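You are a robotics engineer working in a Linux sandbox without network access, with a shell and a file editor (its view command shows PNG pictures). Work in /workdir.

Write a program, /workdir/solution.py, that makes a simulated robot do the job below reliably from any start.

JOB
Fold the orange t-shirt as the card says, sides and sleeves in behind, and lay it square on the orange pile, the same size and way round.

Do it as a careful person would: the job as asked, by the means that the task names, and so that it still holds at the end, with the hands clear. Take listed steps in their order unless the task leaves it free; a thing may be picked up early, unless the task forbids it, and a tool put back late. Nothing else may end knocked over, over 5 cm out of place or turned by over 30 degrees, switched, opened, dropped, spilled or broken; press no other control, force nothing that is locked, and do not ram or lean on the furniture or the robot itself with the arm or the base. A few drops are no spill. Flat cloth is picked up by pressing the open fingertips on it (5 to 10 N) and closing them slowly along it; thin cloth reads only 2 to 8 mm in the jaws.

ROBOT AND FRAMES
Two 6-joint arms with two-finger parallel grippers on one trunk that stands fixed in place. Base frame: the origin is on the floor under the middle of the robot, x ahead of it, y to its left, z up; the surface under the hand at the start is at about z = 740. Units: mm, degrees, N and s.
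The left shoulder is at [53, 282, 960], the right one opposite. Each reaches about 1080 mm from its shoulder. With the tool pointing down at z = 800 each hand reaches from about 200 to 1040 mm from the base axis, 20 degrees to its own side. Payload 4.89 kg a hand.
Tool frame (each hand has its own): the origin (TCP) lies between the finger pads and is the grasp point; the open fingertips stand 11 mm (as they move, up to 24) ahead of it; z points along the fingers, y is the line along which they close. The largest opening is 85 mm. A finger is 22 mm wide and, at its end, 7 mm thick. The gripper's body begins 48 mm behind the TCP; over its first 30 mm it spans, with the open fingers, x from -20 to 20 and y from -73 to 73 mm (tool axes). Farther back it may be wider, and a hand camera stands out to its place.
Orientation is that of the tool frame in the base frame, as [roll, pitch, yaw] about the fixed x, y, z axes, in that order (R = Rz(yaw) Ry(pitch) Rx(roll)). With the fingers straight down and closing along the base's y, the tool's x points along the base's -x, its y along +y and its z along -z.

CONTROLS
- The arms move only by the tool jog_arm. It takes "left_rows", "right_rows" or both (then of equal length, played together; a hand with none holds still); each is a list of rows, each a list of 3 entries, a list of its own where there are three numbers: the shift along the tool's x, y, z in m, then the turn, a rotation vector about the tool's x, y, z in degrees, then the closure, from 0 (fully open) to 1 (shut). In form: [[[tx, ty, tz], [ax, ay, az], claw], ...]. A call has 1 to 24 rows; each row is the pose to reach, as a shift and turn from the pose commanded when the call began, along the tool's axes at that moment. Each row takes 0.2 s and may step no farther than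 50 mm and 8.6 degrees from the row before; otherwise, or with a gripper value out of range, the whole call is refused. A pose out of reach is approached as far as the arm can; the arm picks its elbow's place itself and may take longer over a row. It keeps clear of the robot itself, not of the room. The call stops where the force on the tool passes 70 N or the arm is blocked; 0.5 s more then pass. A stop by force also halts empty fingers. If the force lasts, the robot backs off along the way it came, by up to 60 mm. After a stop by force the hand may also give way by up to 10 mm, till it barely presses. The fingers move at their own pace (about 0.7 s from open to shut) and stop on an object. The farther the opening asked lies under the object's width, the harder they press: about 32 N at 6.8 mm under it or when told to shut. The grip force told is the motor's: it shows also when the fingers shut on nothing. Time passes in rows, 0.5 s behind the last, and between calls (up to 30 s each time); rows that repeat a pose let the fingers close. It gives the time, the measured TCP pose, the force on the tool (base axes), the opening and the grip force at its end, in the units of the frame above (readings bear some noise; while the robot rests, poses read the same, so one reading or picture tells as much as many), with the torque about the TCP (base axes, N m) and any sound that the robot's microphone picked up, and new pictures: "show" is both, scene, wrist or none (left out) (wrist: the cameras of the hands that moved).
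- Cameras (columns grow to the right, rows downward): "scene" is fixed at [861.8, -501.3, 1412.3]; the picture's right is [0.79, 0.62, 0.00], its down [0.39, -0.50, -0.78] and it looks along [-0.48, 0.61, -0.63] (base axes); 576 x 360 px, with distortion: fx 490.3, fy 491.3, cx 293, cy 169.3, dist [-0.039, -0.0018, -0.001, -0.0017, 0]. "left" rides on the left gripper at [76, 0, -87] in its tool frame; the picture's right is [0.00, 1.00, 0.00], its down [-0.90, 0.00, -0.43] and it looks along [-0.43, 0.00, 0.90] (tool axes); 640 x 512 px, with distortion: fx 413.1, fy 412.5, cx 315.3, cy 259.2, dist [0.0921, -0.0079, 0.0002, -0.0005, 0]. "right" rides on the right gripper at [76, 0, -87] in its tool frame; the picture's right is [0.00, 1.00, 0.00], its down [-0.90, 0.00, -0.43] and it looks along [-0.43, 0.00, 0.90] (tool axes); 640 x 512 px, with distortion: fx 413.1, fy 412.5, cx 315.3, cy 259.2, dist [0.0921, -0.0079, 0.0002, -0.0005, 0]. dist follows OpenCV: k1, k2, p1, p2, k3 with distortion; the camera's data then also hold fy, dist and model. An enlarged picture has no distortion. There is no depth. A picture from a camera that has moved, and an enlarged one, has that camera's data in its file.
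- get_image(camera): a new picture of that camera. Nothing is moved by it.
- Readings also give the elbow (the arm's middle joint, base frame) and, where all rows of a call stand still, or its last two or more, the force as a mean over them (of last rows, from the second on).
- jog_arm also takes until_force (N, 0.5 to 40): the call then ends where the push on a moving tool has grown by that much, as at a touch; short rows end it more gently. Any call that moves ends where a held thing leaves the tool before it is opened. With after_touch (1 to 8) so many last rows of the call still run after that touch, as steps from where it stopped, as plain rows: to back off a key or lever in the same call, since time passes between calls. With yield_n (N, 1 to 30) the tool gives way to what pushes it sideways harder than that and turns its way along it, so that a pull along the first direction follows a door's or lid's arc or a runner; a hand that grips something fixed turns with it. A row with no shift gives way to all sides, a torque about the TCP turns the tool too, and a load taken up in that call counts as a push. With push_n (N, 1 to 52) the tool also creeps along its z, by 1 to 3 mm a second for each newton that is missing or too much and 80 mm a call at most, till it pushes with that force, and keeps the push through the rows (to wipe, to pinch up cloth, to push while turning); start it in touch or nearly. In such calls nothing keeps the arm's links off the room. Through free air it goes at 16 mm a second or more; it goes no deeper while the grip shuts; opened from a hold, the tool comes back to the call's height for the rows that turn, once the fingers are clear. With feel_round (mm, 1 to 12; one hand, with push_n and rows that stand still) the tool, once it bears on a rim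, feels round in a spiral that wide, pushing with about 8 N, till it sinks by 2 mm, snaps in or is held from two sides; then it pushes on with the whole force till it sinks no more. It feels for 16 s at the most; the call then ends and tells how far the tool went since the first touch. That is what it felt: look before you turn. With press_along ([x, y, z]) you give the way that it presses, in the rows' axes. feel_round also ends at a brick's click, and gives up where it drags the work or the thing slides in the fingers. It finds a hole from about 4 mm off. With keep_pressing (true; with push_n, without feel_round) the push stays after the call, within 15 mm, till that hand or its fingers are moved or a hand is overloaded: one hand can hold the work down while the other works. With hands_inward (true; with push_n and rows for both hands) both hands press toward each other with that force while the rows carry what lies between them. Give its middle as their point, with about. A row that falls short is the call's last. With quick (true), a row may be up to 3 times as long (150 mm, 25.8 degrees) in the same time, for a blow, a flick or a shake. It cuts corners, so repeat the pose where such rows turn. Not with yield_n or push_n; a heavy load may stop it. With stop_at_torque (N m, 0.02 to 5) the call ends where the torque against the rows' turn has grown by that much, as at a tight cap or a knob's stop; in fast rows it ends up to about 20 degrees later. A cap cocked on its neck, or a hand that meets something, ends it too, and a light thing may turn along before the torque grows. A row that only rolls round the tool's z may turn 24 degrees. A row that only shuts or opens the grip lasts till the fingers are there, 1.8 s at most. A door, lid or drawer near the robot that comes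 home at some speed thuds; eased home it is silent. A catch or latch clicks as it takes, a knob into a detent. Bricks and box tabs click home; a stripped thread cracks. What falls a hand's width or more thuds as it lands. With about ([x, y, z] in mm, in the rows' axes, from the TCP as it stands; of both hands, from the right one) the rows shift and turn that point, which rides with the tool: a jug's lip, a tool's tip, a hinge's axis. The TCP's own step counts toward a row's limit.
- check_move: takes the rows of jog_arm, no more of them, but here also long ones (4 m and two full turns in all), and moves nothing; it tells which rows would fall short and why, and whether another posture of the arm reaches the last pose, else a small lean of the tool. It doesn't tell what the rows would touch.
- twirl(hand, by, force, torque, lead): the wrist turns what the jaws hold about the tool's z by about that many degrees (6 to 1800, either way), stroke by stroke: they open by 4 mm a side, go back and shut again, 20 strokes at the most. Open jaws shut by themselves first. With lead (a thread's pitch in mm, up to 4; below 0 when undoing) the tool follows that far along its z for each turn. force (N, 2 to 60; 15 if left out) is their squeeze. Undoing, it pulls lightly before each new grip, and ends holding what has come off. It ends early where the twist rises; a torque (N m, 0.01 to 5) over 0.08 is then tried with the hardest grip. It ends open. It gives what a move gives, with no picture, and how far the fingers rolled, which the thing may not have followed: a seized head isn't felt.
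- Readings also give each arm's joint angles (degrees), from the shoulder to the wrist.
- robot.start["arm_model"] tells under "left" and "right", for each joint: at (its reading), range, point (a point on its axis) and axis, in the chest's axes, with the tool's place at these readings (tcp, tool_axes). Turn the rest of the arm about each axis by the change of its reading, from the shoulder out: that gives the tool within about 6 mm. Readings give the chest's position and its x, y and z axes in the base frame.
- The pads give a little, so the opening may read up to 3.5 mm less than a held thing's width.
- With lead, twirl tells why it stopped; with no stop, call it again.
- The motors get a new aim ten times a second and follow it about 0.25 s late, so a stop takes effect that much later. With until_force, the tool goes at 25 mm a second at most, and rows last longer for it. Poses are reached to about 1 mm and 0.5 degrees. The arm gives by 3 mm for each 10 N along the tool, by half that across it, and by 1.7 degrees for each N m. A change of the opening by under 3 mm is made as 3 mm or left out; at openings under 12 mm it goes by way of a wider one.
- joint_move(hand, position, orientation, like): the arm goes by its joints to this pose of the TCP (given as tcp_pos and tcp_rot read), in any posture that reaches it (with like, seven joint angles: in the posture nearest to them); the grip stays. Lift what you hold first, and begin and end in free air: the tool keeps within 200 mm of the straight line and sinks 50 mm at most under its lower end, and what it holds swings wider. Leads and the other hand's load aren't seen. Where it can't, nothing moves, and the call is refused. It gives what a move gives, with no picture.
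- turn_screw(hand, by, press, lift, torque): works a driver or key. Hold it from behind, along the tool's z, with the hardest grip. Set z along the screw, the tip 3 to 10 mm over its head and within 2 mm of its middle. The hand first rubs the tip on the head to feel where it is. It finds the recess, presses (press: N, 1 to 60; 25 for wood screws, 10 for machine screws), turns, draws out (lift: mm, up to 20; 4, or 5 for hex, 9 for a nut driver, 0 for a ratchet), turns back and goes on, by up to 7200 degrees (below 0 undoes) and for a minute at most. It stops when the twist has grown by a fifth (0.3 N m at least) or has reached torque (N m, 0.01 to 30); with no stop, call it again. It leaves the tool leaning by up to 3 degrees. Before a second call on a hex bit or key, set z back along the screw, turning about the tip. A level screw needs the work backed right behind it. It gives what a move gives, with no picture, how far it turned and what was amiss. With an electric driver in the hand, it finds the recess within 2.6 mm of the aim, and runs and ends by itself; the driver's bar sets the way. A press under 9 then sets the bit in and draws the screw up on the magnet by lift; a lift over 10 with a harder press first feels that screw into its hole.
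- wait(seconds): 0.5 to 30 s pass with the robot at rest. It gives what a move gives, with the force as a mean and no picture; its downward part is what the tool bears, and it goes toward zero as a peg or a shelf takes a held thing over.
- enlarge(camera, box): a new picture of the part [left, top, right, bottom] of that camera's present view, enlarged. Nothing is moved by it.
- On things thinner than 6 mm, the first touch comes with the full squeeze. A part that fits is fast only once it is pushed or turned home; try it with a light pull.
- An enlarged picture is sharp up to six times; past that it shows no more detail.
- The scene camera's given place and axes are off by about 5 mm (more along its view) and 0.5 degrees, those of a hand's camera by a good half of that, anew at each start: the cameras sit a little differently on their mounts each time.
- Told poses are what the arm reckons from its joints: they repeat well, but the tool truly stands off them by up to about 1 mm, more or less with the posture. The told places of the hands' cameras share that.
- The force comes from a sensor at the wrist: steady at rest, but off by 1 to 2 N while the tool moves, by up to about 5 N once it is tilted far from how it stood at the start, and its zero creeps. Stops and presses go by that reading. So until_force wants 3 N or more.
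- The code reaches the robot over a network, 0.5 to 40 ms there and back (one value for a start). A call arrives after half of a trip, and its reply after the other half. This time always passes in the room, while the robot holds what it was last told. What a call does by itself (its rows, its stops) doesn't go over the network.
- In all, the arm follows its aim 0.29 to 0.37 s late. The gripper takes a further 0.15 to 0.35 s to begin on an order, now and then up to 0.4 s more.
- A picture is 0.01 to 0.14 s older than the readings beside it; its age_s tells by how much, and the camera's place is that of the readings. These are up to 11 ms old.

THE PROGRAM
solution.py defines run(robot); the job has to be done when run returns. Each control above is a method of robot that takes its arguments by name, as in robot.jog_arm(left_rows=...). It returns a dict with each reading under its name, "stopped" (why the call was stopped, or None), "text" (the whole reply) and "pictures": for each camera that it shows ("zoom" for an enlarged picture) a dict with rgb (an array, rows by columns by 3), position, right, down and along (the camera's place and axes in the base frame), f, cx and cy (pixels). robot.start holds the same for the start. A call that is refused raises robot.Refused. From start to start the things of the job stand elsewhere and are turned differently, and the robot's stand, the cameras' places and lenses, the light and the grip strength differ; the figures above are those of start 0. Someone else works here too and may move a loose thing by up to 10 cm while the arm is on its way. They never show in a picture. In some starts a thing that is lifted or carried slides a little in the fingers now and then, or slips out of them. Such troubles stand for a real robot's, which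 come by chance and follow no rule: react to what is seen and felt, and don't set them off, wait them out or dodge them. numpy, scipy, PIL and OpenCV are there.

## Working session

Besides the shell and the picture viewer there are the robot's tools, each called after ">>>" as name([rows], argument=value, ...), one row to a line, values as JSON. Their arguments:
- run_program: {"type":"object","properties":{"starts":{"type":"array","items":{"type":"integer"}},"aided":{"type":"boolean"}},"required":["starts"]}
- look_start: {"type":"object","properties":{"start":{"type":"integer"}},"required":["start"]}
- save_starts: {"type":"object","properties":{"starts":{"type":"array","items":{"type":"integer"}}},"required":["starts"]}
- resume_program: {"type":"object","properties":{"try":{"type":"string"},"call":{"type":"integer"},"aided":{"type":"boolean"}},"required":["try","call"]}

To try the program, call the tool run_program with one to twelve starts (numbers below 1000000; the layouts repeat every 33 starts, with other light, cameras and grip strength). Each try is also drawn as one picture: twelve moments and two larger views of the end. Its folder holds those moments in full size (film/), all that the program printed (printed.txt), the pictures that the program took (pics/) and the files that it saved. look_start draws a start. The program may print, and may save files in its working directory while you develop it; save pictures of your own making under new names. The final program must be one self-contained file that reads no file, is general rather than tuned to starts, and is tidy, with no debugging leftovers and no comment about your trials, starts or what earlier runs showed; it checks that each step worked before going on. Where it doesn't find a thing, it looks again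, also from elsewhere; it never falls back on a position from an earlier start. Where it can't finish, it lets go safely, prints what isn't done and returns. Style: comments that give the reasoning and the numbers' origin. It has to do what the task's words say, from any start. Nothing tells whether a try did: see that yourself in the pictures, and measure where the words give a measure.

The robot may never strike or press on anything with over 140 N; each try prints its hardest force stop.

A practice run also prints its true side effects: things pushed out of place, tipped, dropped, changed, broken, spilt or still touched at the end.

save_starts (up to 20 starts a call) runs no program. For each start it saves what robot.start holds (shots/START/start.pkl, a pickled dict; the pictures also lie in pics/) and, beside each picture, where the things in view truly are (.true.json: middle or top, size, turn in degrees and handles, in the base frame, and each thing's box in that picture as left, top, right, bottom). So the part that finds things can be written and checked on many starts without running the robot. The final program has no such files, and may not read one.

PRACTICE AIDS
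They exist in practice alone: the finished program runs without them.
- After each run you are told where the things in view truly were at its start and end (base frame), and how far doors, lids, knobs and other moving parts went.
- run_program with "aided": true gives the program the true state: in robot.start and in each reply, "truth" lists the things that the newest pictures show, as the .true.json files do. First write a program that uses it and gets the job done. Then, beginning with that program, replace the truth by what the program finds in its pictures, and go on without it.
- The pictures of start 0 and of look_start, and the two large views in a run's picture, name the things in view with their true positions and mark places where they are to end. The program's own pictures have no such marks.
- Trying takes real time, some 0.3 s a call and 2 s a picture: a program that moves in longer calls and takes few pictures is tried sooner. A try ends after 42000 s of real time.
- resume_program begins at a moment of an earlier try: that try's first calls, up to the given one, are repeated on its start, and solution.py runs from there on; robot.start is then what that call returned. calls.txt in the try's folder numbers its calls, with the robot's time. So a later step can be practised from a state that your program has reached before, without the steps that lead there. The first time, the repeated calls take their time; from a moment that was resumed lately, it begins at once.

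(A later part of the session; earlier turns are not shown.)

```bash
cd /workdir; mkdir -p dev; cat > dev/sheet.py <<'E'
import pickle, numpy as np, cv2, json
for g in range(0,33,6):
    rows=[]
    for s in range(g,min(g+6,33)):
        st=pickle.load(open(f'shots/{s}/start.pkl','rb'))
        ims=[]
        for c in ['scene','right','left']:
            im=st['pictures'][c]['rgb'][:,:,::-1]
            ims.append(cv2.resize(im,(int(im.shape[1]*256/im.shape[0]),256),interpolation=cv2.INTER_AREA))
        r=np.hstack(ims); r=cv2.resize(r,(1050,256)); cv2.putText(r,str(s),(5,25),0,0.9,(0,0,255),2); rows.append(r)
    while len(rows)<6: rows.append(np.zeros_like(rows[0]))
    cv2.imwrite(f'dev/sheet{g//6}.png',np.hstack([np.vstack(rows[:3]),np.vstack(rows[3:])]))
for s in range(33):
    t=json.load(open(f'shots/{s}/pics/000_scene.true.json'))
    st=pickle.load(open(f'shots/{s}/start.pkl','rb'))
    print(s, st['left_tcp_pos'], st['right_tcp_pos'], st['pictures']['scene']['position'])
    for th in t['things']:
        print('   ',{k:v for k,v in th.items() if k not in('box','corners')})
E
python3 dev/sheet.py
```

```text
0 [554.0, 261.9, 1025.2] [553.9, -328.9, 995.0] [ 861.8 -501.3 1412.3]
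    {'name': 'orange t-shirt', 'centre': [658.0, 19.0, 742.0], 'top_z': 748.0, 'own_corners': [[400.0, -103.0, 742.0], [461.0, 225.0, 742.0], [817.0, 246.0, 743.0], [725.0, -250.0, 743.0]], 'lies_open': 1.0, 'neck': [857.0, -18.0, 742.0]}
    {'name': 'folded orange t-shirt', 'centre': [675.0, -403.0, 792.0], 'size': [189.0, 229.0, 21.0], 'yaw': -92.0, 'tilt': 0, 'foot_top_z': [782.0, 802.0]}
    {'name': 'folded orange t-shirt', 'centre': [681.0, -399.0, 771.0], 'size': [189.0, 229.0, 21.0], 'yaw': -91.0, 'tilt': 0, 'foot_top_z': [758.0, 783.0]}
    {'name': 'folded orange t-shirt', 'centre': [675.0, -407.0, 750.0], 'size': [189.0, 229.0, 21.0], 'yaw': -94.0, 'tilt': 0, 'foot_top_z': [738.0, 762.0]}
1 [578.2, 240.0, 1037.5] [623.1, -332.2, 985.2] [1019.9  -30.8 1491.7]
    {'name': 'orange t-shirt', 'centre': [662.0, 5.0, 742.0], 'top_z': 748.0, 'own_corners': [[423.0, -151.0, 742.0], [439.0, 182.0, 742.0], [789.0, 251.0, 743.0], [765.0, -253.0, 743.0]], 'lies_open': 1.0, 'neck': [865.0, -5.0, 742.0]}
    {'name': 'folded orange t-shirt', 'centre': [548.0, -481.0, 792.0], 'size': [189.0, 229.0, 21.0], 'yaw': -87.0, 'tilt': 0, 'foot_top_z': [782.0, 802.0]}
    {'name': 'folded orange t-shirt', 'centre': [555.0, -472.0, 771.0], 'size': [189.0, 229.0, 21.0], 'yaw': -85.0, 'tilt': 0, 'foot_top_z': [758.0, 783.0]}
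    {'name': 'folded orange t-shirt', 'centre': [550.0, -481.0, 750.0], 'size': [189.0, 229.0, 21.0], 'yaw': -88.0, 'tilt': 0, 'foot_top_z': [738.0, 762.0]}
2 [656.3, 307.1, 1022.8] [537.9, -156.8, 1069.9] [ 908.2 -259.1 1444. ]
    {'name': 'orange t-shirt', 'centre': [619.0, 65.0, 742.0], 'top_z': 748.0, 'own_corners': [[425.0, -144.0, 742.0], [359.0, 183.0, 742.0], [682.0, 335.0, 743.0], [781.0, -160.0, 743.0]], 'lies_open': 1.0, 'neck': [818.0, 105.0, 742.0]}
    {'name': 'folded orange t-shirt', 'centre': [639.0, -355.0, 792.0], 'size': [189.0, 229.0, 21.0], 'yaw': -95.0, 'tilt': 0, 'foot_top_z': [782.0, 802.0]}
    {'name': 'folded orange t-shirt', 'centre': [645.0, -353.0, 771.0], 'size': [189.0, 229.0, 21.0], 'yaw': -93.0, 'tilt': 0, 'foot_top_z': [758.0, 783.0]}
    {'name': 'folded orange t-shirt', 'centre': [639.0, -361.0, 750.0], 'size': [189.0, 229.0, 21.0], 'yaw': -96.0, 'tilt': 0, 'foot_top_z': [738.0, 762.0]}
3 [541.8, 143.7, 1009.4] [586.8, -350.4, 1054.9] [ 992.2 -362.9 1398.8]
    {'name': 'orange t-shirt', 'centre': [637.0, -23.0, 742.0], 'top_z': 748.0, 'own_corners': [[370.0, -123.0, 742.0], [457.0, 199.0, 742.0], [814.0, 191.0, 743.0], [682.0, -296.0, 743.0]], 'lies_open': 1.0, 'neck': [833.0, -76.0, 742.0]}
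    {'name': 'folded orange t-shirt', 'centre': [605.0, -465.0, 792.0], 'size': [189.0, 229.0, 21.0], 'yaw': -110.0, 'tilt': 0, 'foot_top_z': [782.0, 802.0]}
    {'name': 'folded orange t-shirt', 'centre': [610.0, -463.0, 771.0], 'size': [189.0, 229.0, 21.0], 'yaw': -108.0, 'tilt': 0, 'foot_top_z': [758.0, 783.0]}
    {'name': 'folded orange t-shirt', 'centre': [602.0, -465.0, 750.0], 'size': [189.0, 229.0, 21.0], 'yaw': -111.0, 'tilt': 0, 'foot_top_z': [738.0, 762.0]}
4 [601.0, 411.2, 1034.2] [545.4, -130.0, 1031.1] [ 944.8  -56.9 1512.4]
    {'name': 'orange t-shirt', 'centre': [699.0, 91.0, 742.0], 'top_z': 748.0, 'own_corners': [[472.0, -82.0, 742.0], [463.0, 251.0, 742.0], [807.0, 346.0, 743.0], [821.0, -158.0, 743.0]], 'lies_open': 1.0, 'neck': [902.0, 97.0, 742.0]}
    {'name': 'folded orange t-shirt', 'centre': [514.0, -279.0, 792.0], 'size': [189.0, 229.0, 21.0], 'yaw': -90.0, 'tilt': 0, 'foot_top_z': [782.0, 802.0]}
    {'name': 'folded orange t-shirt', 'centre': [522.0, -273.0, 771.0], 'size': [189.0, 229.0, 21.0], 'yaw': -89.0, 'tilt': 0, 'foot_top_z': [758.0, 783.0]}
    {'name': 'folded orange t-shirt', 'centre': [514.0, -282.0, 750.0], 'size': [189.0, 229.0, 21.0], 'yaw': -91.0, 'tilt': 0, 'foot_top_z': [738.0, 762.0]}
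5 [552.7, 90.7, 976.7] [481.9, -356.7, 1012.9] [ 995.3   93.6 1272.9]
    {'name': 'orange t-shirt', 'centre': [520.0, -61.0, 742.0], 'top_z': 748.0, 'own_corners': [[283.0, -219.0, 742.0], [295.0, 114.0, 742.0], [644.0, 187.0, 743.0], [626.0, -318.0, 743.0]], 'lies_open': 1.0, 'neck': [723.0, -69.0, 742.0]}
    {'name': 'folded orange t-shirt', 'centre': [521.0, -560.0, 792.0], 'size': [189.0, 229.0, 21.0], 'yaw': -115.0, 'tilt': 0, 'foot_top_z': [782.0, 802.0]}
    {'name': 'folded orange t-shirt', 'centre': [526.0, -555.0, 771.0], 'size': [189.0, 229.0, 21.0], 'yaw': -114.0, 'tilt': 0, 'foot_top_z': [758.0, 783.0]}
    {'name': 'folded orange t-shirt', 'centre': [518.0, -557.0, 750.0], 'size': [189.0, 229.0, 21.0], 'yaw': -117.0, 'tilt': 0, 'foot_top_z': [738.0, 762.0]}
6 [533.1, 172.7, 995.6] [660.2, -394.4, 1067.2] [1079.  -519.5 1313.3]
    {'name': 'orange t-shirt', 'centre': [621.0, -25.0, 742.0], 'top_z': 748.0, 'own_corners': [[400.0, -205.0, 742.0], [380.0, 128.0, 742.0], [721.0, 234.0, 743.0], [751.0, -270.0, 743.0]], 'lies_open': 1.0, 'neck': [824.0, -13.0, 742.0]}
    {'name': 'folded orange t-shirt', 'centre': [703.0, -498.0, 792.0], 'size': [189.0, 229.0, 21.0], 'yaw': -63.0, 'tilt': 0, 'foot_top_z': [782.0, 802.0]}
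    {'name': 'folded orange t-shirt', 'centre': [705.0, -496.0, 771.0], 'size': [189.0, 229.0, 21.0], 'yaw': -62.0, 'tilt': 0, 'foot_top_z': [758.0, 783.0]}
    {'name': 'folded orange t-shirt', 'centre': [703.0, -504.0, 750.0], 'size': [189.0, 229.0, 21.0], 'yaw': -65.0, 'tilt': 0, 'foot_top_z': [738.0, 762.0]}
7 [543.4, 138.5, 995.9] [552.3, -360.4, 972.2] [1023.8  171.7 1279.8]
    {'name': 'orange t-shirt', 'centre': [619.0, -32.0, 742.0], 'top_z': 748.0, 'own_corners': [[346.0, -114.0, 742.0], [454.0, 201.0, 742.0], [810.0, 169.0, 743.0], [645.0, -308.0, 743.0]], 'lies_open': 1.0, 'neck': [811.0, -98.0, 742.0]}
    {'name': 'folded orange t-shirt', 'centre': [613.0, -468.0, 792.0], 'size': [189.0, 229.0, 21.0], 'yaw': -66.0, 'tilt': 0, 'foot_top_z': [782.0, 802.0]}
    {'name': 'folded orange t-shirt', 'centre': [616.0, -466.0, 771.0], 'size': [189.0, 229.0, 21.0], 'yaw': -65.0, 'tilt': 0, 'foot_top_z': [758.0, 783.0]}
    {'name': 'folded orange t-shirt', 'centre': [614.0, -472.0, 750.0], 'size': [189.0, 229.0, 21.0], 'yaw': -68.0, 'tilt': 0, 'foot_top_z': [738.0, 762.0]}
8 [525.3, 195.8, 1058.1] [536.3, -165.0, 1070.4] [ 808.1  192.5 1487.5]
    {'name': 'orange t-shirt', 'centre': [603.0, 50.0, 742.0], 'top_z': 748.0, 'own_corners': [[434.0, -180.0, 742.0], [331.0, 136.0, 742.0], [634.0, 325.0, 743.0], [790.0, -154.0, 743.0]], 'lies_open': 1.0, 'neck': [796.0, 113.0, 742.0]}
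    {'name': 'folded orange t-shirt', 'centre': [611.0, -407.0, 792.0], 'size': [189.0, 229.0, 21.0], 'yaw': -118.0, 'tilt': 0, 'foot_top_z': [782.0, 802.0]}
    {'name': 'folded orange t-shirt', 'centre': [616.0, -401.0, 771.0], 'size': [189.0, 229.0, 21.0], 'yaw': -117.0, 'tilt': 0, 'foot_top_z': [758.0, 783.0]}
    {'name': 'folded orange t-shirt', 'centre': [608.0, -404.0, 750.0], 'size': [189.0, 229.0, 21.0], 'yaw': -119.0, 'tilt': 0, 'foot_top_z': [738.0, 762.0]}
9 [574.3, 203.5, 1066.5] [595.7, -336.7, 1043.6] [1102.6 -334.8 1385.3]
    {'name': 'orange t-shirt', 'centre': [722.0, -81.0, 742.0], 'top_z': 748.0, 'own_corners': [[486.0, -241.0, 742.0], [496.0, 92.0, 742.0], [844.0, 167.0, 743.0], [829.0, -337.0, 743.0]], 'lies_open': 1.0, 'neck': [925.0, -87.0, 742.0]}
    {'name': 'folded orange t-shirt', 'centre': [595.0, -422.0, 792.0], 'size': [189.0, 229.0, 21.0], 'yaw': -81.0, 'tilt': 0, 'foot_top_z': [782.0, 802.0]}
    {'name': 'folded orange t-shirt', 'centre': [601.0, -411.0, 771.0], 'size': [189.0, 229.0, 21.0], 'yaw': -80.0, 'tilt': 0, 'foot_top_z': [758.0, 783.0]}
    {'name': 'folded orange t-shirt', 'centre': [597.0, -418.0, 750.0], 'size': [189.0, 229.0, 21.0], 'yaw': -82.0, 'tilt': 0, 'foot_top_z': [738.0, 762.0]}
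10 [700.9, 384.1, 987.8] [579.9, -193.5, 1030.6] [ 268.1 -559.7 1337.1]
    {'name': 'orange t-shirt', 'centre': [561.0, 45.0, 742.0], 'top_z': 749.0, 'own_corners': [[292.0, -49.0, 742.0], [386.0, 270.0, 742.0], [741.0, 255.0, 743.0], [600.0, -229.0, 743.0]], 'lies_open': 1.0, 'neck': [755.0, -12.0, 742.0]}
    {'name': 'folded orange t-shirt', 'centre': [494.0, -372.0, 792.0], 'size': [189.0, 229.0, 21.0], 'yaw': -100.0, 'tilt': 0, 'foot_top_z': [782.0, 802.0]}
    {'name': 'folded orange t-shirt', 'centre': [500.0, -374.0, 771.0], 'size': [189.0, 229.0, 21.0], 'yaw': -99.0, 'tilt': 0, 'foot_top_z': [758.0, 783.0]}
    {'name': 'folded orange t-shirt', 'centre': [493.0, -380.0, 750.0], 'size': [189.0, 229.0, 21.0], 'yaw': -101.0, 'tilt': 0, 'foot_top_z': [738.0, 762.0]}
11 [607.4, 388.7, 1061.0] [549.2, -113.9, 989.6] [ 817.9  564.3 1454.5]
    {'name': 'orange t-shirt', 'centre': [628.0, 122.0, 742.0], 'top_z': 748.0, 'own_corners': [[419.0, -72.0, 742.0], [378.0, 258.0, 742.0], [711.0, 386.0, 743.0], [773.0, -115.0, 743.0]], 'lies_open': 1.0, 'neck': [829.0, 147.0, 742.0]}
    {'name': 'folded orange t-shirt', 'centre': [624.0, -365.0, 792.0], 'size': [189.0, 229.0, 21.0], 'yaw': -103.0, 'tilt': 0, 'foot_top_z': [782.0, 802.0]}
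    {'name': 'folded orange t-shirt', 'centre': [630.0, -367.0, 771.0], 'size': [189.0, 229.0, 21.0], 'yaw': -102.0, 'tilt': 0, 'foot_top_z': [758.0, 783.0]}
    {'name': 'folded orange t-shirt', 'centre': [623.0, -370.0, 750.0], 'size': [189.0, 229.0, 21.0], 'yaw': -104.0, 'tilt': 0, 'foot_top_z': [738.0, 762.0]}
12 [558.5, 248.5, 992.7] [534.0, -171.2, 1054.7] [1055.8  173.5 1301.3]
    {'name': 'orange t-shirt', 'centre': [640.0, 34.0, 742.0], 'top_z': 749.0, 'own_corners': [[440.0, -170.0, 742.0], [384.0, 159.0, 742.0], [710.0, 302.0, 743.0], [796.0, -195.0, 743.0]], 'lies_open': 1.0, 'neck': [840.0, 68.0, 742.0]}
    {'name': 'folded orange t-shirt', 'centre': [581.0, -365.0, 792.0], 'size': [189.0, 229.0, 21.0], 'yaw': -90.0, 'tilt': 0, 'foot_top_z': [782.0, 802.0]}
    {'name': 'folded orange t-shirt', 'centre': [588.0, -360.0, 771.0], 'size': [189.0, 229.0, 21.0], 'yaw': -89.0, 'tilt': 0, 'foot_top_z': [758.0, 783.0]}
    {'name': 'folded orange t-shirt', 'centre': [581.0, -368.0, 750.0], 'size': [189.0, 229.0, 21.0], 'yaw': -92.0, 'tilt': 0, 'foot_top_z': [738.0, 762.0]}
13 [722.1, 344.7, 994.4] [540.7, -147.7, 1061.1] [ 997.9  480.  1392.3]
    {'name': 'orange t-shirt', 'centre': [553.0, 73.0, 742.0], 'top_z': 748.0, 'own_corners': [[328.0, -102.0, 742.0], [315.0, 231.0, 742.0], [658.0, 330.0, 743.0], [678.0, -175.0, 743.0]], 'lies_open': 1.0, 'neck': [756.0, 81.0, 742.0]}
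    {'name': 'folded orange t-shirt', 'centre': [646.0, -420.0, 792.0], 'size': [189.0, 229.0, 21.0], 'yaw': -88.0, 'tilt': 0, 'foot_top_z': [782.0, 802.0]}
    {'name': 'folded orange t-shirt', 'centre': [653.0, -413.0, 771.0], 'size': [189.0, 229.0, 21.0], 'yaw': -87.0, 'tilt': 0, 'foot_top_z': [758.0, 783.0]}
    {'name': 'folded orange t-shirt', 'centre': [647.0, -421.0, 750.0], 'size': [189.0, 229.0, 21.0], 'yaw': -89.0, 'tilt': 0, 'foot_top_z': [738.0, 762.0]}
14 [692.4, 403.0, 1038.5] [596.2, -195.0, 983.7] [ 279.3  735.5 1377.8]
    {'name': 'orange t-shirt', 'centre': [655.0, 32.0, 742.0], 'top_z': 748.0, 'own_corners': [[386.0, -62.0, 742.0], [480.0, 258.0, 742.0], [837.0, 241.0, 743.0], [693.0, -242.0, 743.0]], 'lies_open': 1.0, 'neck': [849.0, -25.0, 742.0]}
    {'name': 'folded orange t-shirt', 'centre': [509.0, -365.0, 792.0], 'size': [189.0, 229.0, 21.0], 'yaw': -97.0, 'tilt': 0, 'foot_top_z': [782.0, 802.0]}
    {'name': 'folded orange t-shirt', 'centre': [515.0, -365.0, 771.0], 'size': [189.0, 229.0, 21.0], 'yaw': -95.0, 'tilt': 0, 'foot_top_z': [758.0, 783.0]}
    {'name': 'folded orange t-shirt', 'centre': [508.0, -372.0, 750.0], 'size': [189.0, 229.0, 21.0], 'yaw': -98.0, 'tilt': 0, 'foot_top_z': [738.0, 762.0]}
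15 [668.5, 380.9, 974.8] [563.5, -251.4, 1025.8] [  49.8 -474.9 1308.2]
    {'name': 'orange t-shirt', 'centre': [585.0, 43.0, 742.0], 'top_z': 749.0, 'own_corners': [[381.0, -156.0, 742.0], [331.0, 173.0, 742.0], [661.0, 309.0, 743.0], [736.0, -190.0, 743.0]], 'lies_open': 1.0, 'neck': [786.0, 73.0, 742.0]}
    {'name': 'folded orange t-shirt', 'centre': [557.0, -437.0, 792.0], 'size': [189.0, 229.0, 21.0], 'yaw': -85.0, 'tilt': 0, 'foot_top_z': [782.0, 802.0]}
    {'name': 'folded orange t-shirt', 'centre': [564.0, -427.0, 771.0], 'size': [189.0, 229.0, 21.0], 'yaw': -84.0, 'tilt': 0, 'foot_top_z': [758.0, 783.0]}
    {'name': 'folded orange t-shirt', 'centre': [560.0, -436.0, 750.0], 'size': [189.0, 229.0, 21.0], 'yaw': -86.0, 'tilt': 0, 'foot_top_z': [738.0, 762.0]}
16 [576.9, 154.9, 1008.7] [598.4, -367.0, 1015.5] [ 908.7  -28.4 1528.8]
    {'name': 'orange t-shirt', 'centre': [646.0, -47.0, 742.0], 'top_z': 748.0, 'own_corners': [[399.0, -189.0, 742.0], [432.0, 142.0, 742.0], [785.0, 193.0, 743.0], [735.0, -309.0, 743.0]], 'lies_open': 1.0, 'neck': [848.0, -67.0, 742.0]}
    {'name': 'folded orange t-shirt', 'centre': [659.0, -474.0, 792.0], 'size': [189.0, 229.0, 21.0], 'yaw': -79.0, 'tilt': 0, 'foot_top_z': [782.0, 802.0]}
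    {'name': 'folded orange t-shirt', 'centre': [665.0, -463.0, 771.0], 'size': [189.0, 229.0, 21.0], 'yaw': -78.0, 'tilt': 0, 'foot_top_z': [758.0, 783.0]}
    {'name': 'folded orange t-shirt', 'centre': [661.0, -470.0, 750.0], 'size': [189.0, 229.0, 21.0], 'yaw': -80.0, 'tilt': 0, 'foot_top_z': [738.0, 762.0]}
17 [593.6, 111.8, 1037.4] [662.1, -385.0, 1056.8] [1002.8   38.1 1479.1]
    {'name': 'orange t-shirt', 'centre': [608.0, -47.0, 742.0], 'top_z': 748.0, 'own_corners': [[372.0, -208.0, 742.0], [381.0, 125.0, 742.0], [730.0, 202.0, 743.0], [716.0, -303.0, 743.0]], 'lies_open': 1.0, 'neck': [811.0, -53.0, 742.0]}
    {'name': 'folded orange t-shirt', 'centre': [531.0, -477.0, 792.0], 'size': [189.0, 229.0, 21.0], 'yaw': -70.0, 'tilt': 0, 'foot_top_z': [782.0, 802.0]}
    {'name': 'folded orange t-shirt', 'centre': [535.0, -473.0, 771.0], 'size': [189.0, 229.0, 21.0], 'yaw': -69.0, 'tilt': 0, 'foot_top_z': [758.0, 783.0]}
    {'name': 'folded orange t-shirt', 'centre': [532.0, -479.0, 750.0], 'size': [189.0, 229.0, 21.0], 'yaw': -71.0, 'tilt': 0, 'foot_top_z': [738.0, 762.0]}
18 [638.6, 345.1, 1024.8] [679.6, -246.8, 997.4] [ 944.2  593.8 1318.6]
    {'name': 'orange t-shirt', 'centre': [730.0, 92.0, 742.0], 'top_z': 748.0, 'own_corners': [[505.0, -84.0, 742.0], [492.0, 249.0, 742.0], [835.0, 349.0, 743.0], [855.0, -155.0, 743.0]], 'lies_open': 1.0, 'neck': [933.0, 100.0, 742.0]}
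    {'name': 'folded orange t-shirt', 'centre': [599.0, -353.0, 792.0], 'size': [189.0, 229.0, 21.0], 'yaw': -95.0, 'tilt': 0, 'foot_top_z': [782.0, 802.0]}
    {'name': 'folded orange t-shirt', 'centre': [605.0, -352.0, 771.0], 'size': [189.0, 229.0, 21.0], 'yaw': -94.0, 'tilt': 0, 'foot_top_z': [758.0, 783.0]}
    {'name': 'folded orange t-shirt', 'centre': [599.0, -360.0, 750.0], 'size': [189.0, 229.0, 21.0], 'yaw': -97.0, 'tilt': 0, 'foot_top_z': [738.0, 762.0]}
19 [653.0, 212.4, 1002.0] [692.5, -360.9, 990.0] [1047.6  307.8 1368.6]
    {'name': 'orange t-shirt', 'centre': [650.0, -61.0, 742.0], 'top_z': 748.0, 'own_corners': [[461.0, -274.0, 742.0], [387.0, 51.0, 742.0], [707.0, 211.0, 743.0], [817.0, -282.0, 743.0]], 'lies_open': 1.0, 'neck': [848.0, -16.0, 742.0]}
    {'name': 'folded orange t-shirt', 'centre': [547.0, -443.0, 792.0], 'size': [189.0, 229.0, 21.0], 'yaw': -113.0, 'tilt': 0, 'foot_top_z': [782.0, 802.0]}
    {'name': 'folded orange t-shirt', 'centre': [552.0, -440.0, 771.0], 'size': [189.0, 229.0, 21.0], 'yaw': -111.0, 'tilt': 0, 'foot_top_z': [758.0, 783.0]}
    {'name': 'folded orange t-shirt', 'centre': [544.0, -442.0, 750.0], 'size': [189.0, 229.0, 21.0], 'yaw': -114.0, 'tilt': 0, 'foot_top_z': [738.0, 762.0]}
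20 [534.1, 169.5, 974.1] [555.9, -309.9, 982.9] [ 862.   403.6 1294. ]
    {'name': 'orange t-shirt', 'centre': [649.0, -61.0, 742.0], 'top_z': 748.0, 'own_corners': [[423.0, -235.0, 742.0], [413.0, 98.0, 742.0], [756.0, 195.0, 744.0], [772.0, -310.0, 743.0]], 'lies_open': 1.0, 'neck': [852.0, -55.0, 742.0]}
    {'name': 'folded orange t-shirt', 'centre': [606.0, -448.0, 792.0], 'size': [189.0, 229.0, 21.0], 'yaw': -74.0, 'tilt': 0, 'foot_top_z': [782.0, 802.0]}
    {'name': 'folded orange t-shirt', 'centre': [610.0, -440.0, 771.0], 'size': [189.0, 229.0, 21.0], 'yaw': -72.0, 'tilt': 0, 'foot_top_z': [758.0, 783.0]}
    {'name': 'folded orange t-shirt', 'centre': [607.0, -446.0, 750.0], 'size': [189.0, 229.0, 21.0], 'yaw': -75.0, 'tilt': 0, 'foot_top_z': [738.0, 762.0]}
21 [563.5, 423.8, 991.1] [557.8, -53.9, 1079.2] [ 886.5  516.3 1429.3]
    {'name': 'orange t-shirt', 'centre': [561.0, 130.0, 742.0], 'top_z': 748.0, 'own_corners': [[367.0, -79.0, 742.0], [301.0, 247.0, 742.0], [623.0, 400.0, 743.0], [724.0, -94.0, 743.0]], 'lies_open': 1.0, 'neck': [760.0, 171.0, 742.0]}
    {'name': 'folded orange t-shirt', 'centre': [523.0, -271.0, 792.0], 'size': [189.0, 229.0, 21.0], 'yaw': -73.0, 'tilt': 0, 'foot_top_z': [782.0, 802.0]}
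    {'name': 'folded orange t-shirt', 'centre': [527.0, -264.0, 771.0], 'size': [189.0, 229.0, 21.0], 'yaw': -72.0, 'tilt': 0, 'foot_top_z': [758.0, 783.0]}
    {'name': 'folded orange t-shirt', 'centre': [524.0, -270.0, 750.0], 'size': [189.0, 229.0, 21.0], 'yaw': -74.0, 'tilt': 0, 'foot_top_z': [738.0, 762.0]}
22 [577.6, 217.3, 984.1] [575.0, -339.0, 981.4] [ 894.1  332.8 1413.9]
    {'name': 'orange t-shirt', 'centre': [647.0, -50.0, 742.0], 'top_z': 748.0, 'own_corners': [[413.0, -213.0, 742.0], [418.0, 120.0, 742.0], [766.0, 200.0, 743.0], [758.0, -304.0, 743.0]], 'lies_open': 1.0, 'neck': [850.0, -53.0, 742.0]}
    {'name': 'folded orange t-shirt', 'centre': [653.0, -503.0, 792.0], 'size': [189.0, 229.0, 21.0], 'yaw': -64.0, 'tilt': 0, 'foot_top_z': [782.0, 802.0]}
    {'name': 'folded orange t-shirt', 'centre': [656.0, -501.0, 771.0], 'size': [189.0, 229.0, 21.0], 'yaw': -63.0, 'tilt': 0, 'foot_top_z': [758.0, 783.0]}
    {'name': 'folded orange t-shirt', 'centre': [654.0, -508.0, 750.0], 'size': [189.0, 229.0, 21.0], 'yaw': -66.0, 'tilt': 0, 'foot_top_z': [738.0, 762.0]}
23 [676.4, 321.2, 1069.8] [553.9, -268.0, 1032.3] [1022.9 -234.4 1496.6]
    {'name': 'orange t-shirt', 'centre': [657.0, 54.0, 742.0], 'top_z': 748.0, 'own_corners': [[385.0, -31.0, 742.0], [489.0, 285.0, 742.0], [845.0, 257.0, 743.0], [687.0, -222.0, 743.0]], 'lies_open': 1.0, 'neck': [849.0, -10.0, 742.0]}
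    {'name': 'folded orange t-shirt', 'centre': [530.0, -362.0, 792.0], 'size': [189.0, 229.0, 21.0], 'yaw': -86.0, 'tilt': 0, 'foot_top_z': [782.0, 802.0]}
    {'name': 'folded orange t-shirt', 'centre': [538.0, -353.0, 771.0], 'size': [189.0, 229.0, 21.0], 'yaw': -85.0, 'tilt': 0, 'foot_top_z': [758.0, 783.0]}
    {'name': 'folded orange t-shirt', 'centre': [533.0, -361.0, 750.0], 'size': [189.0, 229.0, 21.0], 'yaw': -88.0, 'tilt': 0, 'foot_top_z': [738.0, 762.0]}
24 [609.3, 400.2, 1028.0] [547.9, -117.8, 1031.9] [ 179.6  704.  1322.6]
    {'name': 'orange t-shirt', 'centre': [631.0, 127.0, 742.0], 'top_z': 749.0, 'own_corners': [[442.0, -86.0, 742.0], [369.0, 239.0, 742.0], [687.0, 398.0, 743.0], [798.0, -94.0, 743.0]], 'lies_open': 1.0, 'neck': [829.0, 172.0, 742.0]}
    {'name': 'folded orange t-shirt', 'centre': [584.0, -357.0, 792.0], 'size': [189.0, 229.0, 21.0], 'yaw': -98.0, 'tilt': 0, 'foot_top_z': [782.0, 802.0]}
    {'name': 'folded orange t-shirt', 'centre': [589.0, -358.0, 771.0], 'size': [189.0, 229.0, 21.0], 'yaw': -97.0, 'tilt': 0, 'foot_top_z': [758.0, 783.0]}
    {'name': 'folded orange t-shirt', 'centre': [583.0, -365.0, 750.0], 'size': [189.0, 229.0, 21.0], 'yaw': -99.0, 'tilt': 0, 'foot_top_z': [738.0, 762.0]}
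25 [657.4, 347.7, 1043.5] [667.0, -236.1, 1036.6] [ 972.2 -374.7 1430.5]
    {'name': 'orange t-shirt', 'centre': [750.0, 114.0, 742.0], 'top_z': 748.0, 'own_corners': [[543.0, -82.0, 742.0], [499.0, 248.0, 742.0], [831.0, 379.0, 743.0], [897.0, -121.0, 743.0]], 'lies_open': 1.0, 'neck': [951.0, 140.0, 742.0]}
    {'name': 'folded orange t-shirt', 'centre': [711.0, -395.0, 792.0], 'size': [189.0, 229.0, 21.0], 'yaw': -71.0, 'tilt': 0, 'foot_top_z': [782.0, 802.0]}
    {'name': 'folded orange t-shirt', 'centre': [715.0, -390.0, 771.0], 'size': [189.0, 229.0, 21.0], 'yaw': -70.0, 'tilt': 0, 'foot_top_z': [758.0, 783.0]}
    {'name': 'folded orange t-shirt', 'centre': [712.0, -396.0, 750.0], 'size': [189.0, 229.0, 21.0], 'yaw': -72.0, 'tilt': 0, 'foot_top_z': [738.0, 762.0]}
26 [636.1, 198.7, 1081.8] [595.8, -368.0, 1033.5] [1087.4  189.5 1394.1]
    {'name': 'orange t-shirt', 'centre': [622.0, -49.0, 742.0], 'top_z': 748.0, 'own_corners': [[381.0, -201.0, 742.0], [401.0, 131.0, 742.0], [752.0, 197.0, 743.0], [722.0, -307.0, 743.0]], 'lies_open': 1.0, 'neck': [825.0, -61.0, 742.0]}
    {'name': 'folded orange t-shirt', 'centre': [558.0, -450.0, 792.0], 'size': [189.0, 229.0, 21.0], 'yaw': -95.0, 'tilt': 0, 'foot_top_z': [782.0, 802.0]}
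    {'name': 'folded orange t-shirt', 'centre': [563.0, -449.0, 771.0], 'size': [189.0, 229.0, 21.0], 'yaw': -94.0, 'tilt': 0, 'foot_top_z': [758.0, 783.0]}
    {'name': 'folded orange t-shirt', 'centre': [557.0, -456.0, 750.0], 'size': [189.0, 229.0, 21.0], 'yaw': -97.0, 'tilt': 0, 'foot_top_z': [738.0, 762.0]}
27 [596.0, 285.1, 1077.2] [520.9, -207.4, 1050.7] [ 836.9  514.  1415.4]
    {'name': 'orange t-shirt', 'centre': [684.0, -73.0, 742.0], 'top_z': 748.0, 'own_corners': [[453.0, -240.0, 742.0], [452.0, 93.0, 742.0], [798.0, 180.0, 743.0], [800.0, -325.0, 743.0]], 'lies_open': 1.0, 'neck': [887.0, -72.0, 742.0]}
    {'name': 'folded orange t-shirt', 'centre': [600.0, -395.0, 792.0], 'size': [189.0, 229.0, 21.0], 'yaw': -80.0, 'tilt': 0, 'foot_top_z': [782.0, 802.0]}
    {'name': 'folded orange t-shirt', 'centre': [606.0, -384.0, 771.0], 'size': [189.0, 229.0, 21.0], 'yaw': -79.0, 'tilt': 0, 'foot_top_z': [758.0, 783.0]}
    {'name': 'folded orange t-shirt', 'centre': [602.0, -391.0, 750.0], 'size': [189.0, 229.0, 21.0], 'yaw': -81.0, 'tilt': 0, 'foot_top_z': [738.0, 762.0]}
28 [609.5, 413.1, 1000.8] [604.0, -118.6, 1001.9] [ 936.5   33.8 1516.3]
    {'name': 'orange t-shirt', 'centre': [658.0, 63.0, 742.0], 'top_z': 748.0, 'own_corners': [[444.0, -125.0, 742.0], [411.0, 206.0, 742.0], [747.0, 326.0, 743.0], [797.0, -176.0, 743.0]], 'lies_open': 1.0, 'neck': [860.0, 84.0, 742.0]}
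    {'name': 'folded orange t-shirt', 'centre': [676.0, -395.0, 792.0], 'size': [189.0, 229.0, 21.0], 'yaw': -90.0, 'tilt': 0, 'foot_top_z': [782.0, 802.0]}
    {'name': 'folded orange t-shirt', 'centre': [684.0, -390.0, 771.0], 'size': [189.0, 229.0, 21.0], 'yaw': -89.0, 'tilt': 0, 'foot_top_z': [758.0, 783.0]}
    {'name': 'folded orange t-shirt', 'centre': [676.0, -398.0, 750.0], 'size': [189.0, 229.0, 21.0], 'yaw': -92.0, 'tilt': 0, 'foot_top_z': [738.0, 762.0]}
29 [586.7, 349.8, 1060.0] [655.1, -150.8, 975.0] [ 924.2  308.6 1494.7]
    {'name': 'orange t-shirt', 'centre': [606.0, 179.0, 742.0], 'top_z': 748.0, 'own_corners': [[410.0, -28.0, 742.0], [347.0, 299.0, 742.0], [672.0, 448.0, 743.0], [766.0, -47.0, 743.0]], 'lies_open': 1.0, 'neck': [805.0, 217.0, 742.0]}
    {'name': 'folded orange t-shirt', 'centre': [521.0, -348.0, 792.0], 'size': [189.0, 229.0, 21.0], 'yaw': -66.0, 'tilt': 0, 'foot_top_z': [782.0, 802.0]}
    {'name': 'folded orange t-shirt', 'centre': [523.0, -346.0, 771.0], 'size': [189.0, 229.0, 21.0], 'yaw': -65.0, 'tilt': 0, 'foot_top_z': [758.0, 783.0]}
    {'name': 'folded orange t-shirt', 'centre': [521.0, -352.0, 750.0], 'size': [189.0, 229.0, 21.0], 'yaw': -67.0, 'tilt': 0, 'foot_top_z': [738.0, 762.0]}
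30 [576.3, 345.9, 1070.3] [549.1, -111.5, 999.5] [ 904.9  428.  1430.5]
    {'name': 'orange t-shirt', 'centre': [612.0, 58.0, 742.0], 'top_z': 750.0, 'own_corners': [[370.0, -92.0, 742.0], [392.0, 240.0, 742.0], [744.0, 302.0, 743.0], [709.0, -201.0, 743.0]], 'lies_open': 1.0, 'neck': [814.0, 45.0, 742.0]}
    {'name': 'folded orange t-shirt', 'centre': [519.0, -397.0, 792.0], 'size': [189.0, 229.0, 21.0], 'yaw': -111.0, 'tilt': 0, 'foot_top_z': [782.0, 802.0]}
    {'name': 'folded orange t-shirt', 'centre': [524.0, -395.0, 771.0], 'size': [189.0, 229.0, 21.0], 'yaw': -110.0, 'tilt': 0, 'foot_top_z': [758.0, 783.0]}
    {'name': 'folded orange t-shirt', 'centre': [517.0, -397.0, 750.0], 'size': [189.0, 229.0, 21.0], 'yaw': -112.0, 'tilt': 0, 'foot_top_z': [738.0, 762.0]}
31 [678.1, 321.1, 1081.2] [539.1, -152.0, 1055.3] [ 155.9  626.  1398.4]
    {'name': 'orange t-shirt', 'centre': [554.0, 116.0, 742.0], 'top_z': 748.0, 'own_corners': [[303.0, -19.0, 742.0], [346.0, 311.0, 742.0], [700.0, 352.0, 743.0], [635.0, -149.0, 743.0]], 'lies_open': 1.0, 'neck': [755.0, 90.0, 742.0]}
    {'name': 'folded orange t-shirt', 'centre': [604.0, -409.0, 792.0], 'size': [189.0, 229.0, 21.0], 'yaw': -63.0, 'tilt': 0, 'foot_top_z': [782.0, 802.0]}
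    {'name': 'folded orange t-shirt', 'centre': [606.0, -407.0, 771.0], 'size': [189.0, 229.0, 21.0], 'yaw': -62.0, 'tilt': 0, 'foot_top_z': [758.0, 783.0]}
    {'name': 'folded orange t-shirt', 'centre': [604.0, -415.0, 750.0], 'size': [189.0, 229.0, 21.0], 'yaw': -64.0, 'tilt': 0, 'foot_top_z': [738.0, 762.0]}
32 [639.8, 188.8, 1062.3] [701.0, -385.5, 1054.8] [1124.4 -299.9 1464.4]
    {'name': 'orange t-shirt', 'centre': [717.0, -91.0, 742.0], 'top_z': 748.0, 'own_corners': [[496.0, -271.0, 742.0], [476.0, 62.0, 742.0], [817.0, 168.0, 743.0], [847.0, -336.0, 743.0]], 'lies_open': 1.0, 'neck': [920.0, -79.0, 742.0]}
    {'name': 'folded orange t-shirt', 'centre': [805.0, -470.0, 792.0], 'size': [189.0, 229.0, 21.0], 'yaw': -71.0, 'tilt': 0, 'foot_top_z': [782.0, 802.0]}
    {'name': 'folded orange t-shirt', 'centre': [809.0, -465.0, 771.0], 'size': [189.0, 229.0, 21.0], 'yaw': -70.0, 'tilt': 0, 'foot_top_z': [758.0, 783.0]}
    {'name': 'folded orange t-shirt', 'centre': [806.0, -471.0, 750.0], 'size': [189.0, 229.0, 21.0], 'yaw': -72.0, 'tilt': 0, 'foot_top_z': [738.0, 762.0]}
```

View /workdir/dev/sheet0.png

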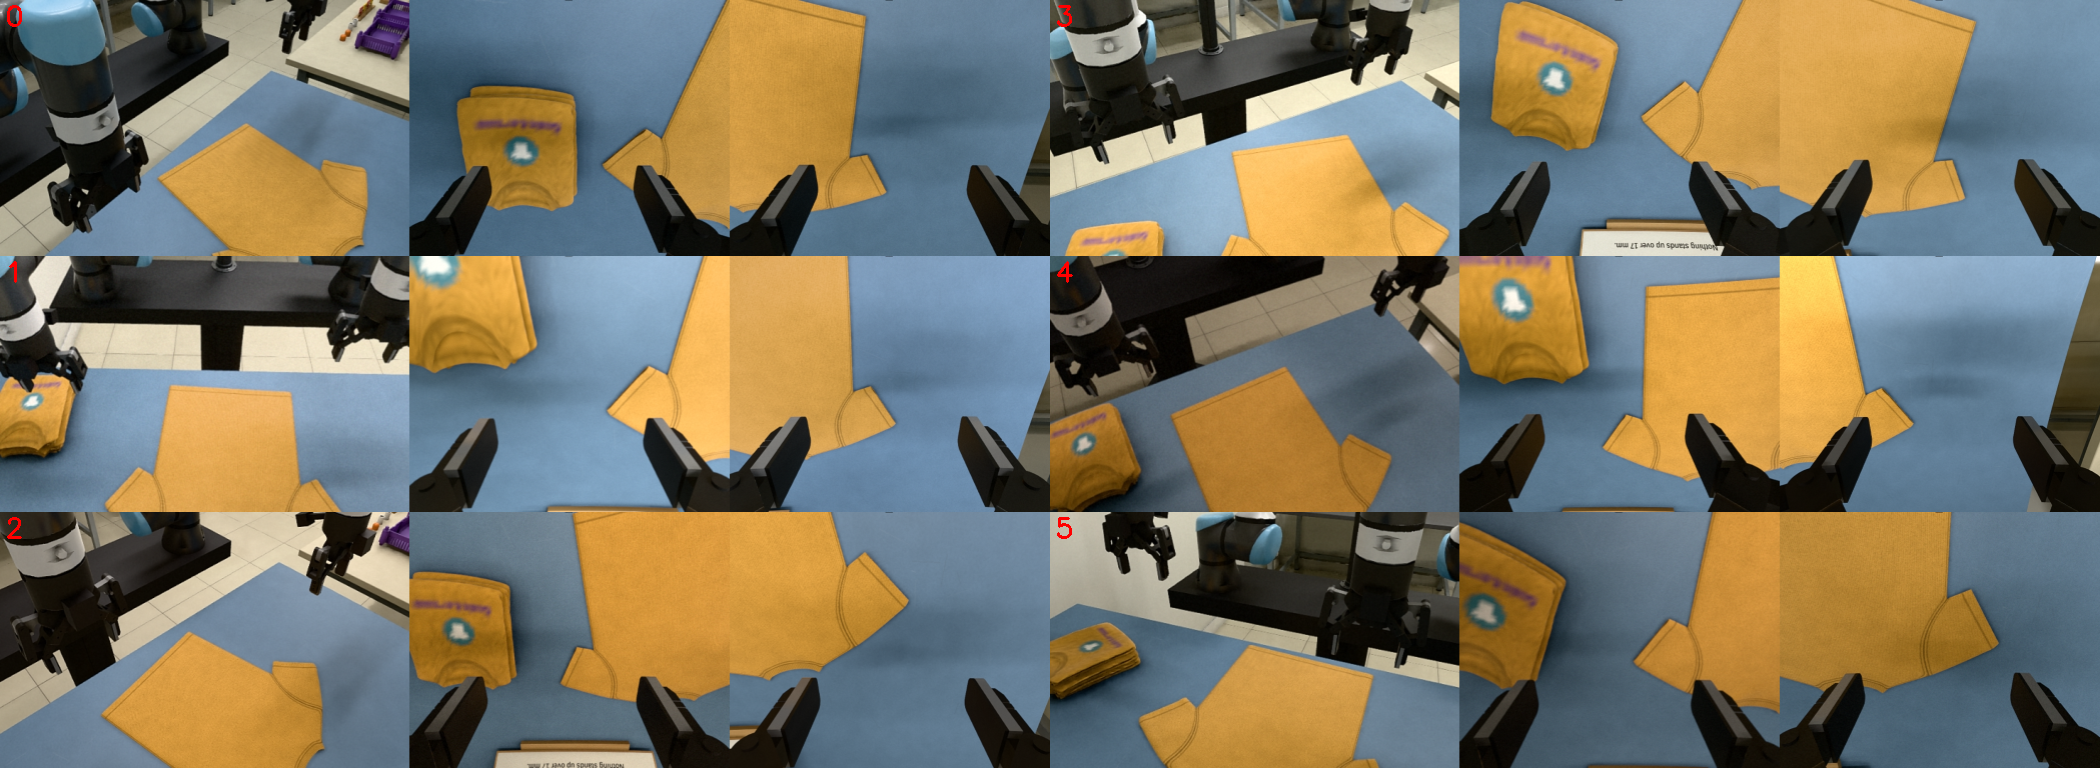

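View /workdir/dev/sheet1.png

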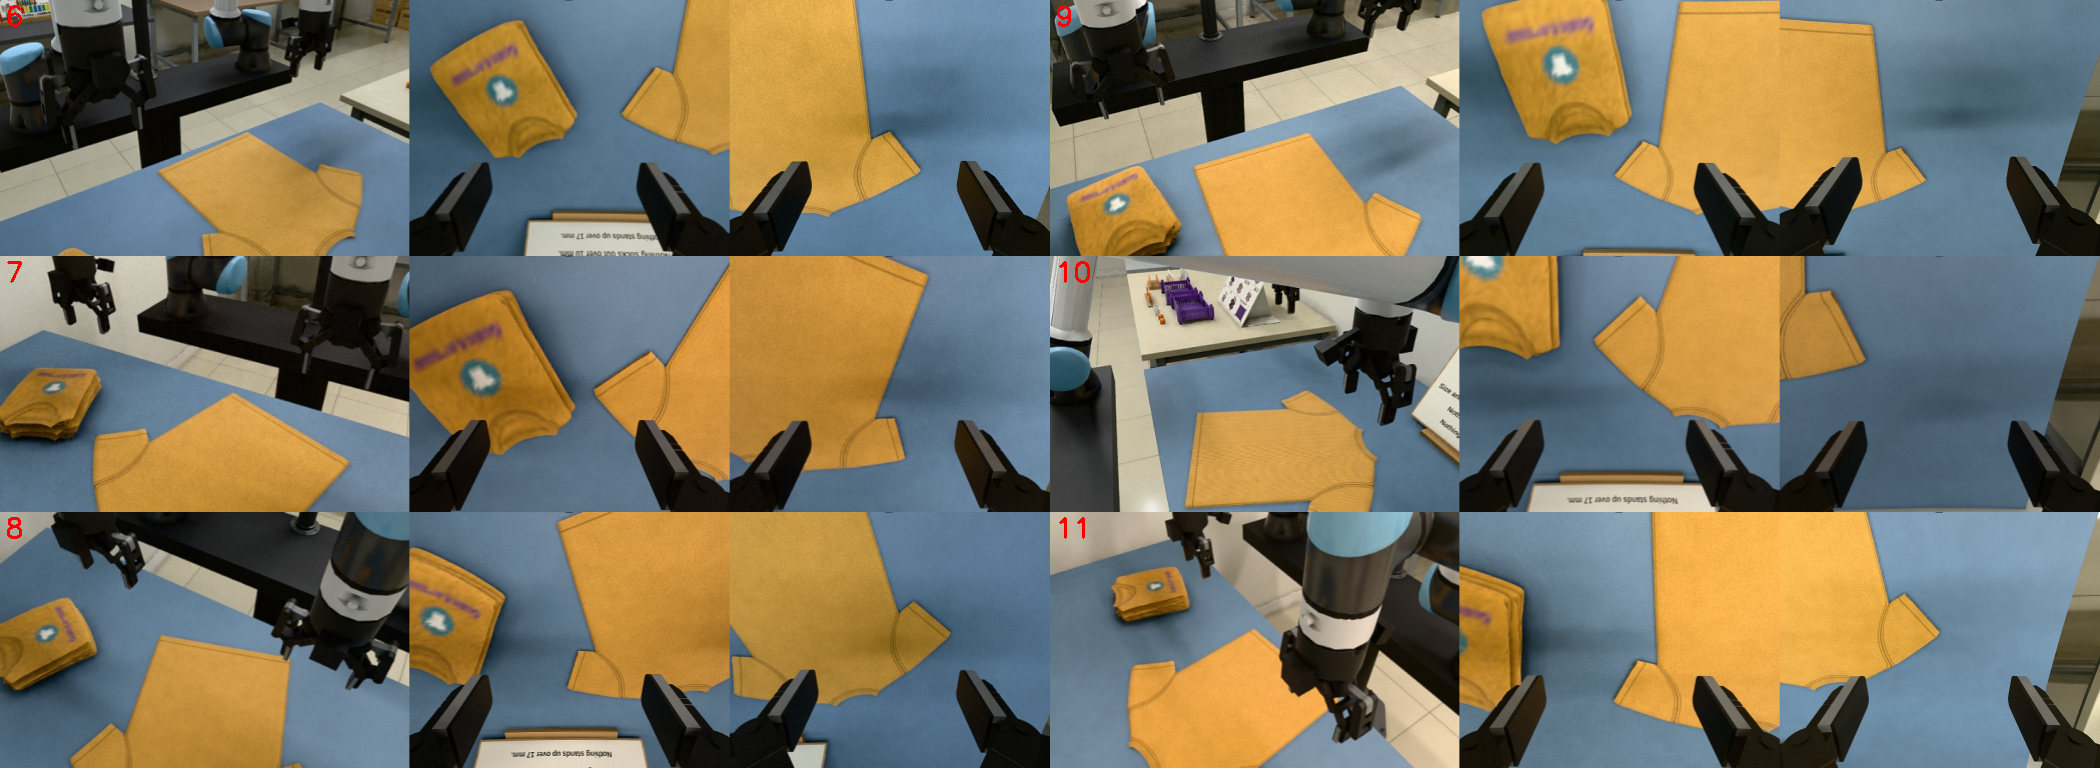

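View /workdir/dev/sheet2.png

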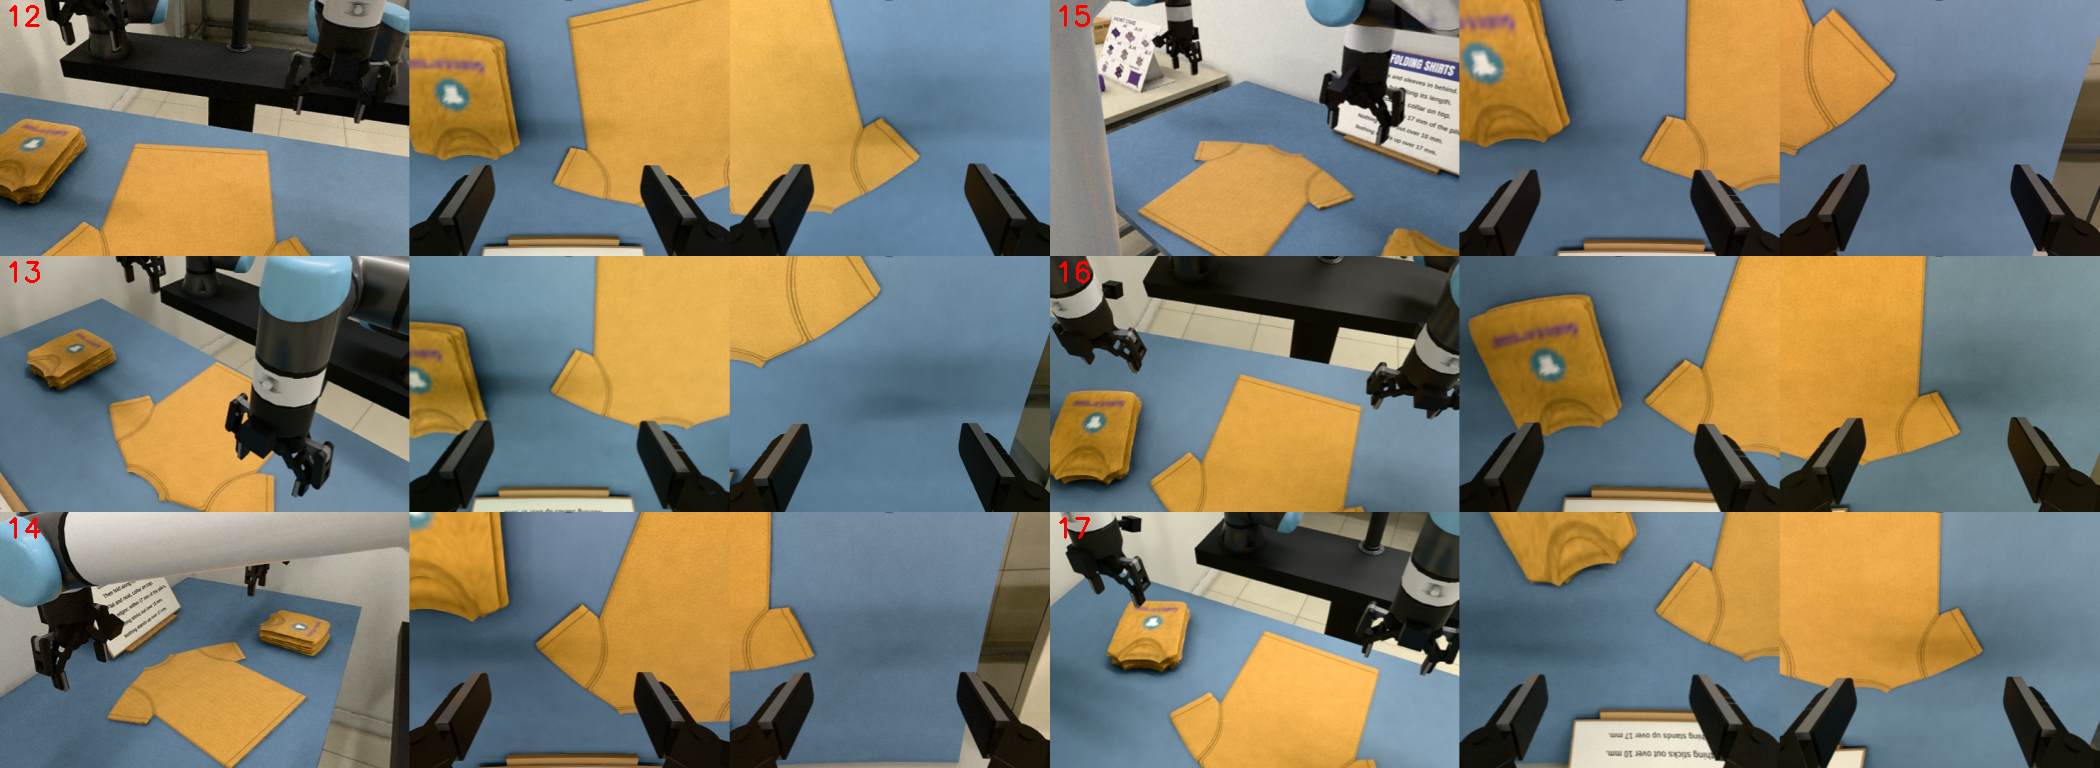

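```bash
cd /workdir; cat > dev/base.py <<'E'
import numpy as np, cv2
from scipy.spatial.transform import Rotation as Rot, Slerp

HANDS = ('left', 'right')

def down(yaw=0.0, tilt=0.0):
    R = Rot.from_euler('xyz', [180, 0, 180 + yaw], degrees=True).as_matrix()
    return R @ Rot.from_euler('y', tilt, degrees=True).as_matrix()

class Arms:
    def __init__(s, robot):
        s.robot = robot; s.last = robot.start; s.claw = {h: 0.0 for h in HANDS}; s.cmd = {}
        for h in HANDS: s.sync(h)
    def pose(s, h):
        return np.array(s.last[h + '_tcp_pos'], float), Rot.from_euler('xyz', s.last[h + '_tcp_rot'], degrees=True).as_matrix()
    def sync(s, h): s.cmd[h] = s.pose(h)
    def play(s, paths, show=None, **kw):
        n = max(len(p) for p in paths.values())
        for i in range(0, n, 24):
            args = {}
            for h, path in paths.items():
                p0, R0 = s.cmd[h]
                part = [path[min(k, len(path) - 1)] for k in range(i, min(n, i + 24))]
                args[h + '_rows'] = [[(R0.T @ (p - p0) / 1000).tolist(), Rot.from_matrix(R0.T @ R).as_rotvec(degrees=True).tolist(), float(c)] for p, R, c in part]
                s.cmd[h] = (np.array(part[-1][0], float), part[-1][1]); s.claw[h] = part[-1][2]
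            if show and i + 24 >= n: args['show'] = show
            s.last = s.robot.jog_arm(**args, **kw)
            if s.last['stopped']:
                for h in paths: s.sync(h)
                break
        return s.last
    def line(s, h, p, R=None, claw=None, step=45.0, n=None, start=None):
        p0, R0 = start or s.cmd[h]
        R = R0 if R is None else R
        claw = s.claw[h] if claw is None else claw
        p = np.array(p, float)
        rv = Rot.from_matrix(R0.T @ R).as_rotvec()
        n = n or max(1, int(np.ceil(max(np.linalg.norm(p - p0) / step, np.degrees(np.linalg.norm(rv)) / 8.0))))
        return [(p0 + (p - p0) * k / n, R0 @ Rot.from_rotvec(rv * k / n).as_matrix(), claw) for k in range(1, n + 1)]
    def go(s, show=None, step=45.0, **t):
        n = max(len(s.line(h, *a, step=step)) for h, a in t.items())
        return s.play({h: s.line(h, *a, n=n) for h, a in t.items()}, show=show)
E
cat dev/base.py > solution.py; cat >> solution.py <<'E'

def run(robot):
    A = Arms(robot)
    r = A.go(left=([560, 250, 1150], down()), right=([560, -250, 1150], down()), show='both')
    print(r['text'])
    r = A.go(right=([620, -150, 1050], down(0, -35)), show='wrist')
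    print(r['text'])
    r = A.go(right=([560, -300, 1250], down(0, 20)), left=([600, 30, 1250], down(0, 20)), show='both')
    print(r['text'])
    r = A.go(right=([600, -400, 1000], down(0, 25)), show='wrist')
    print(r['text'])
E
```

```text
(no output)
```

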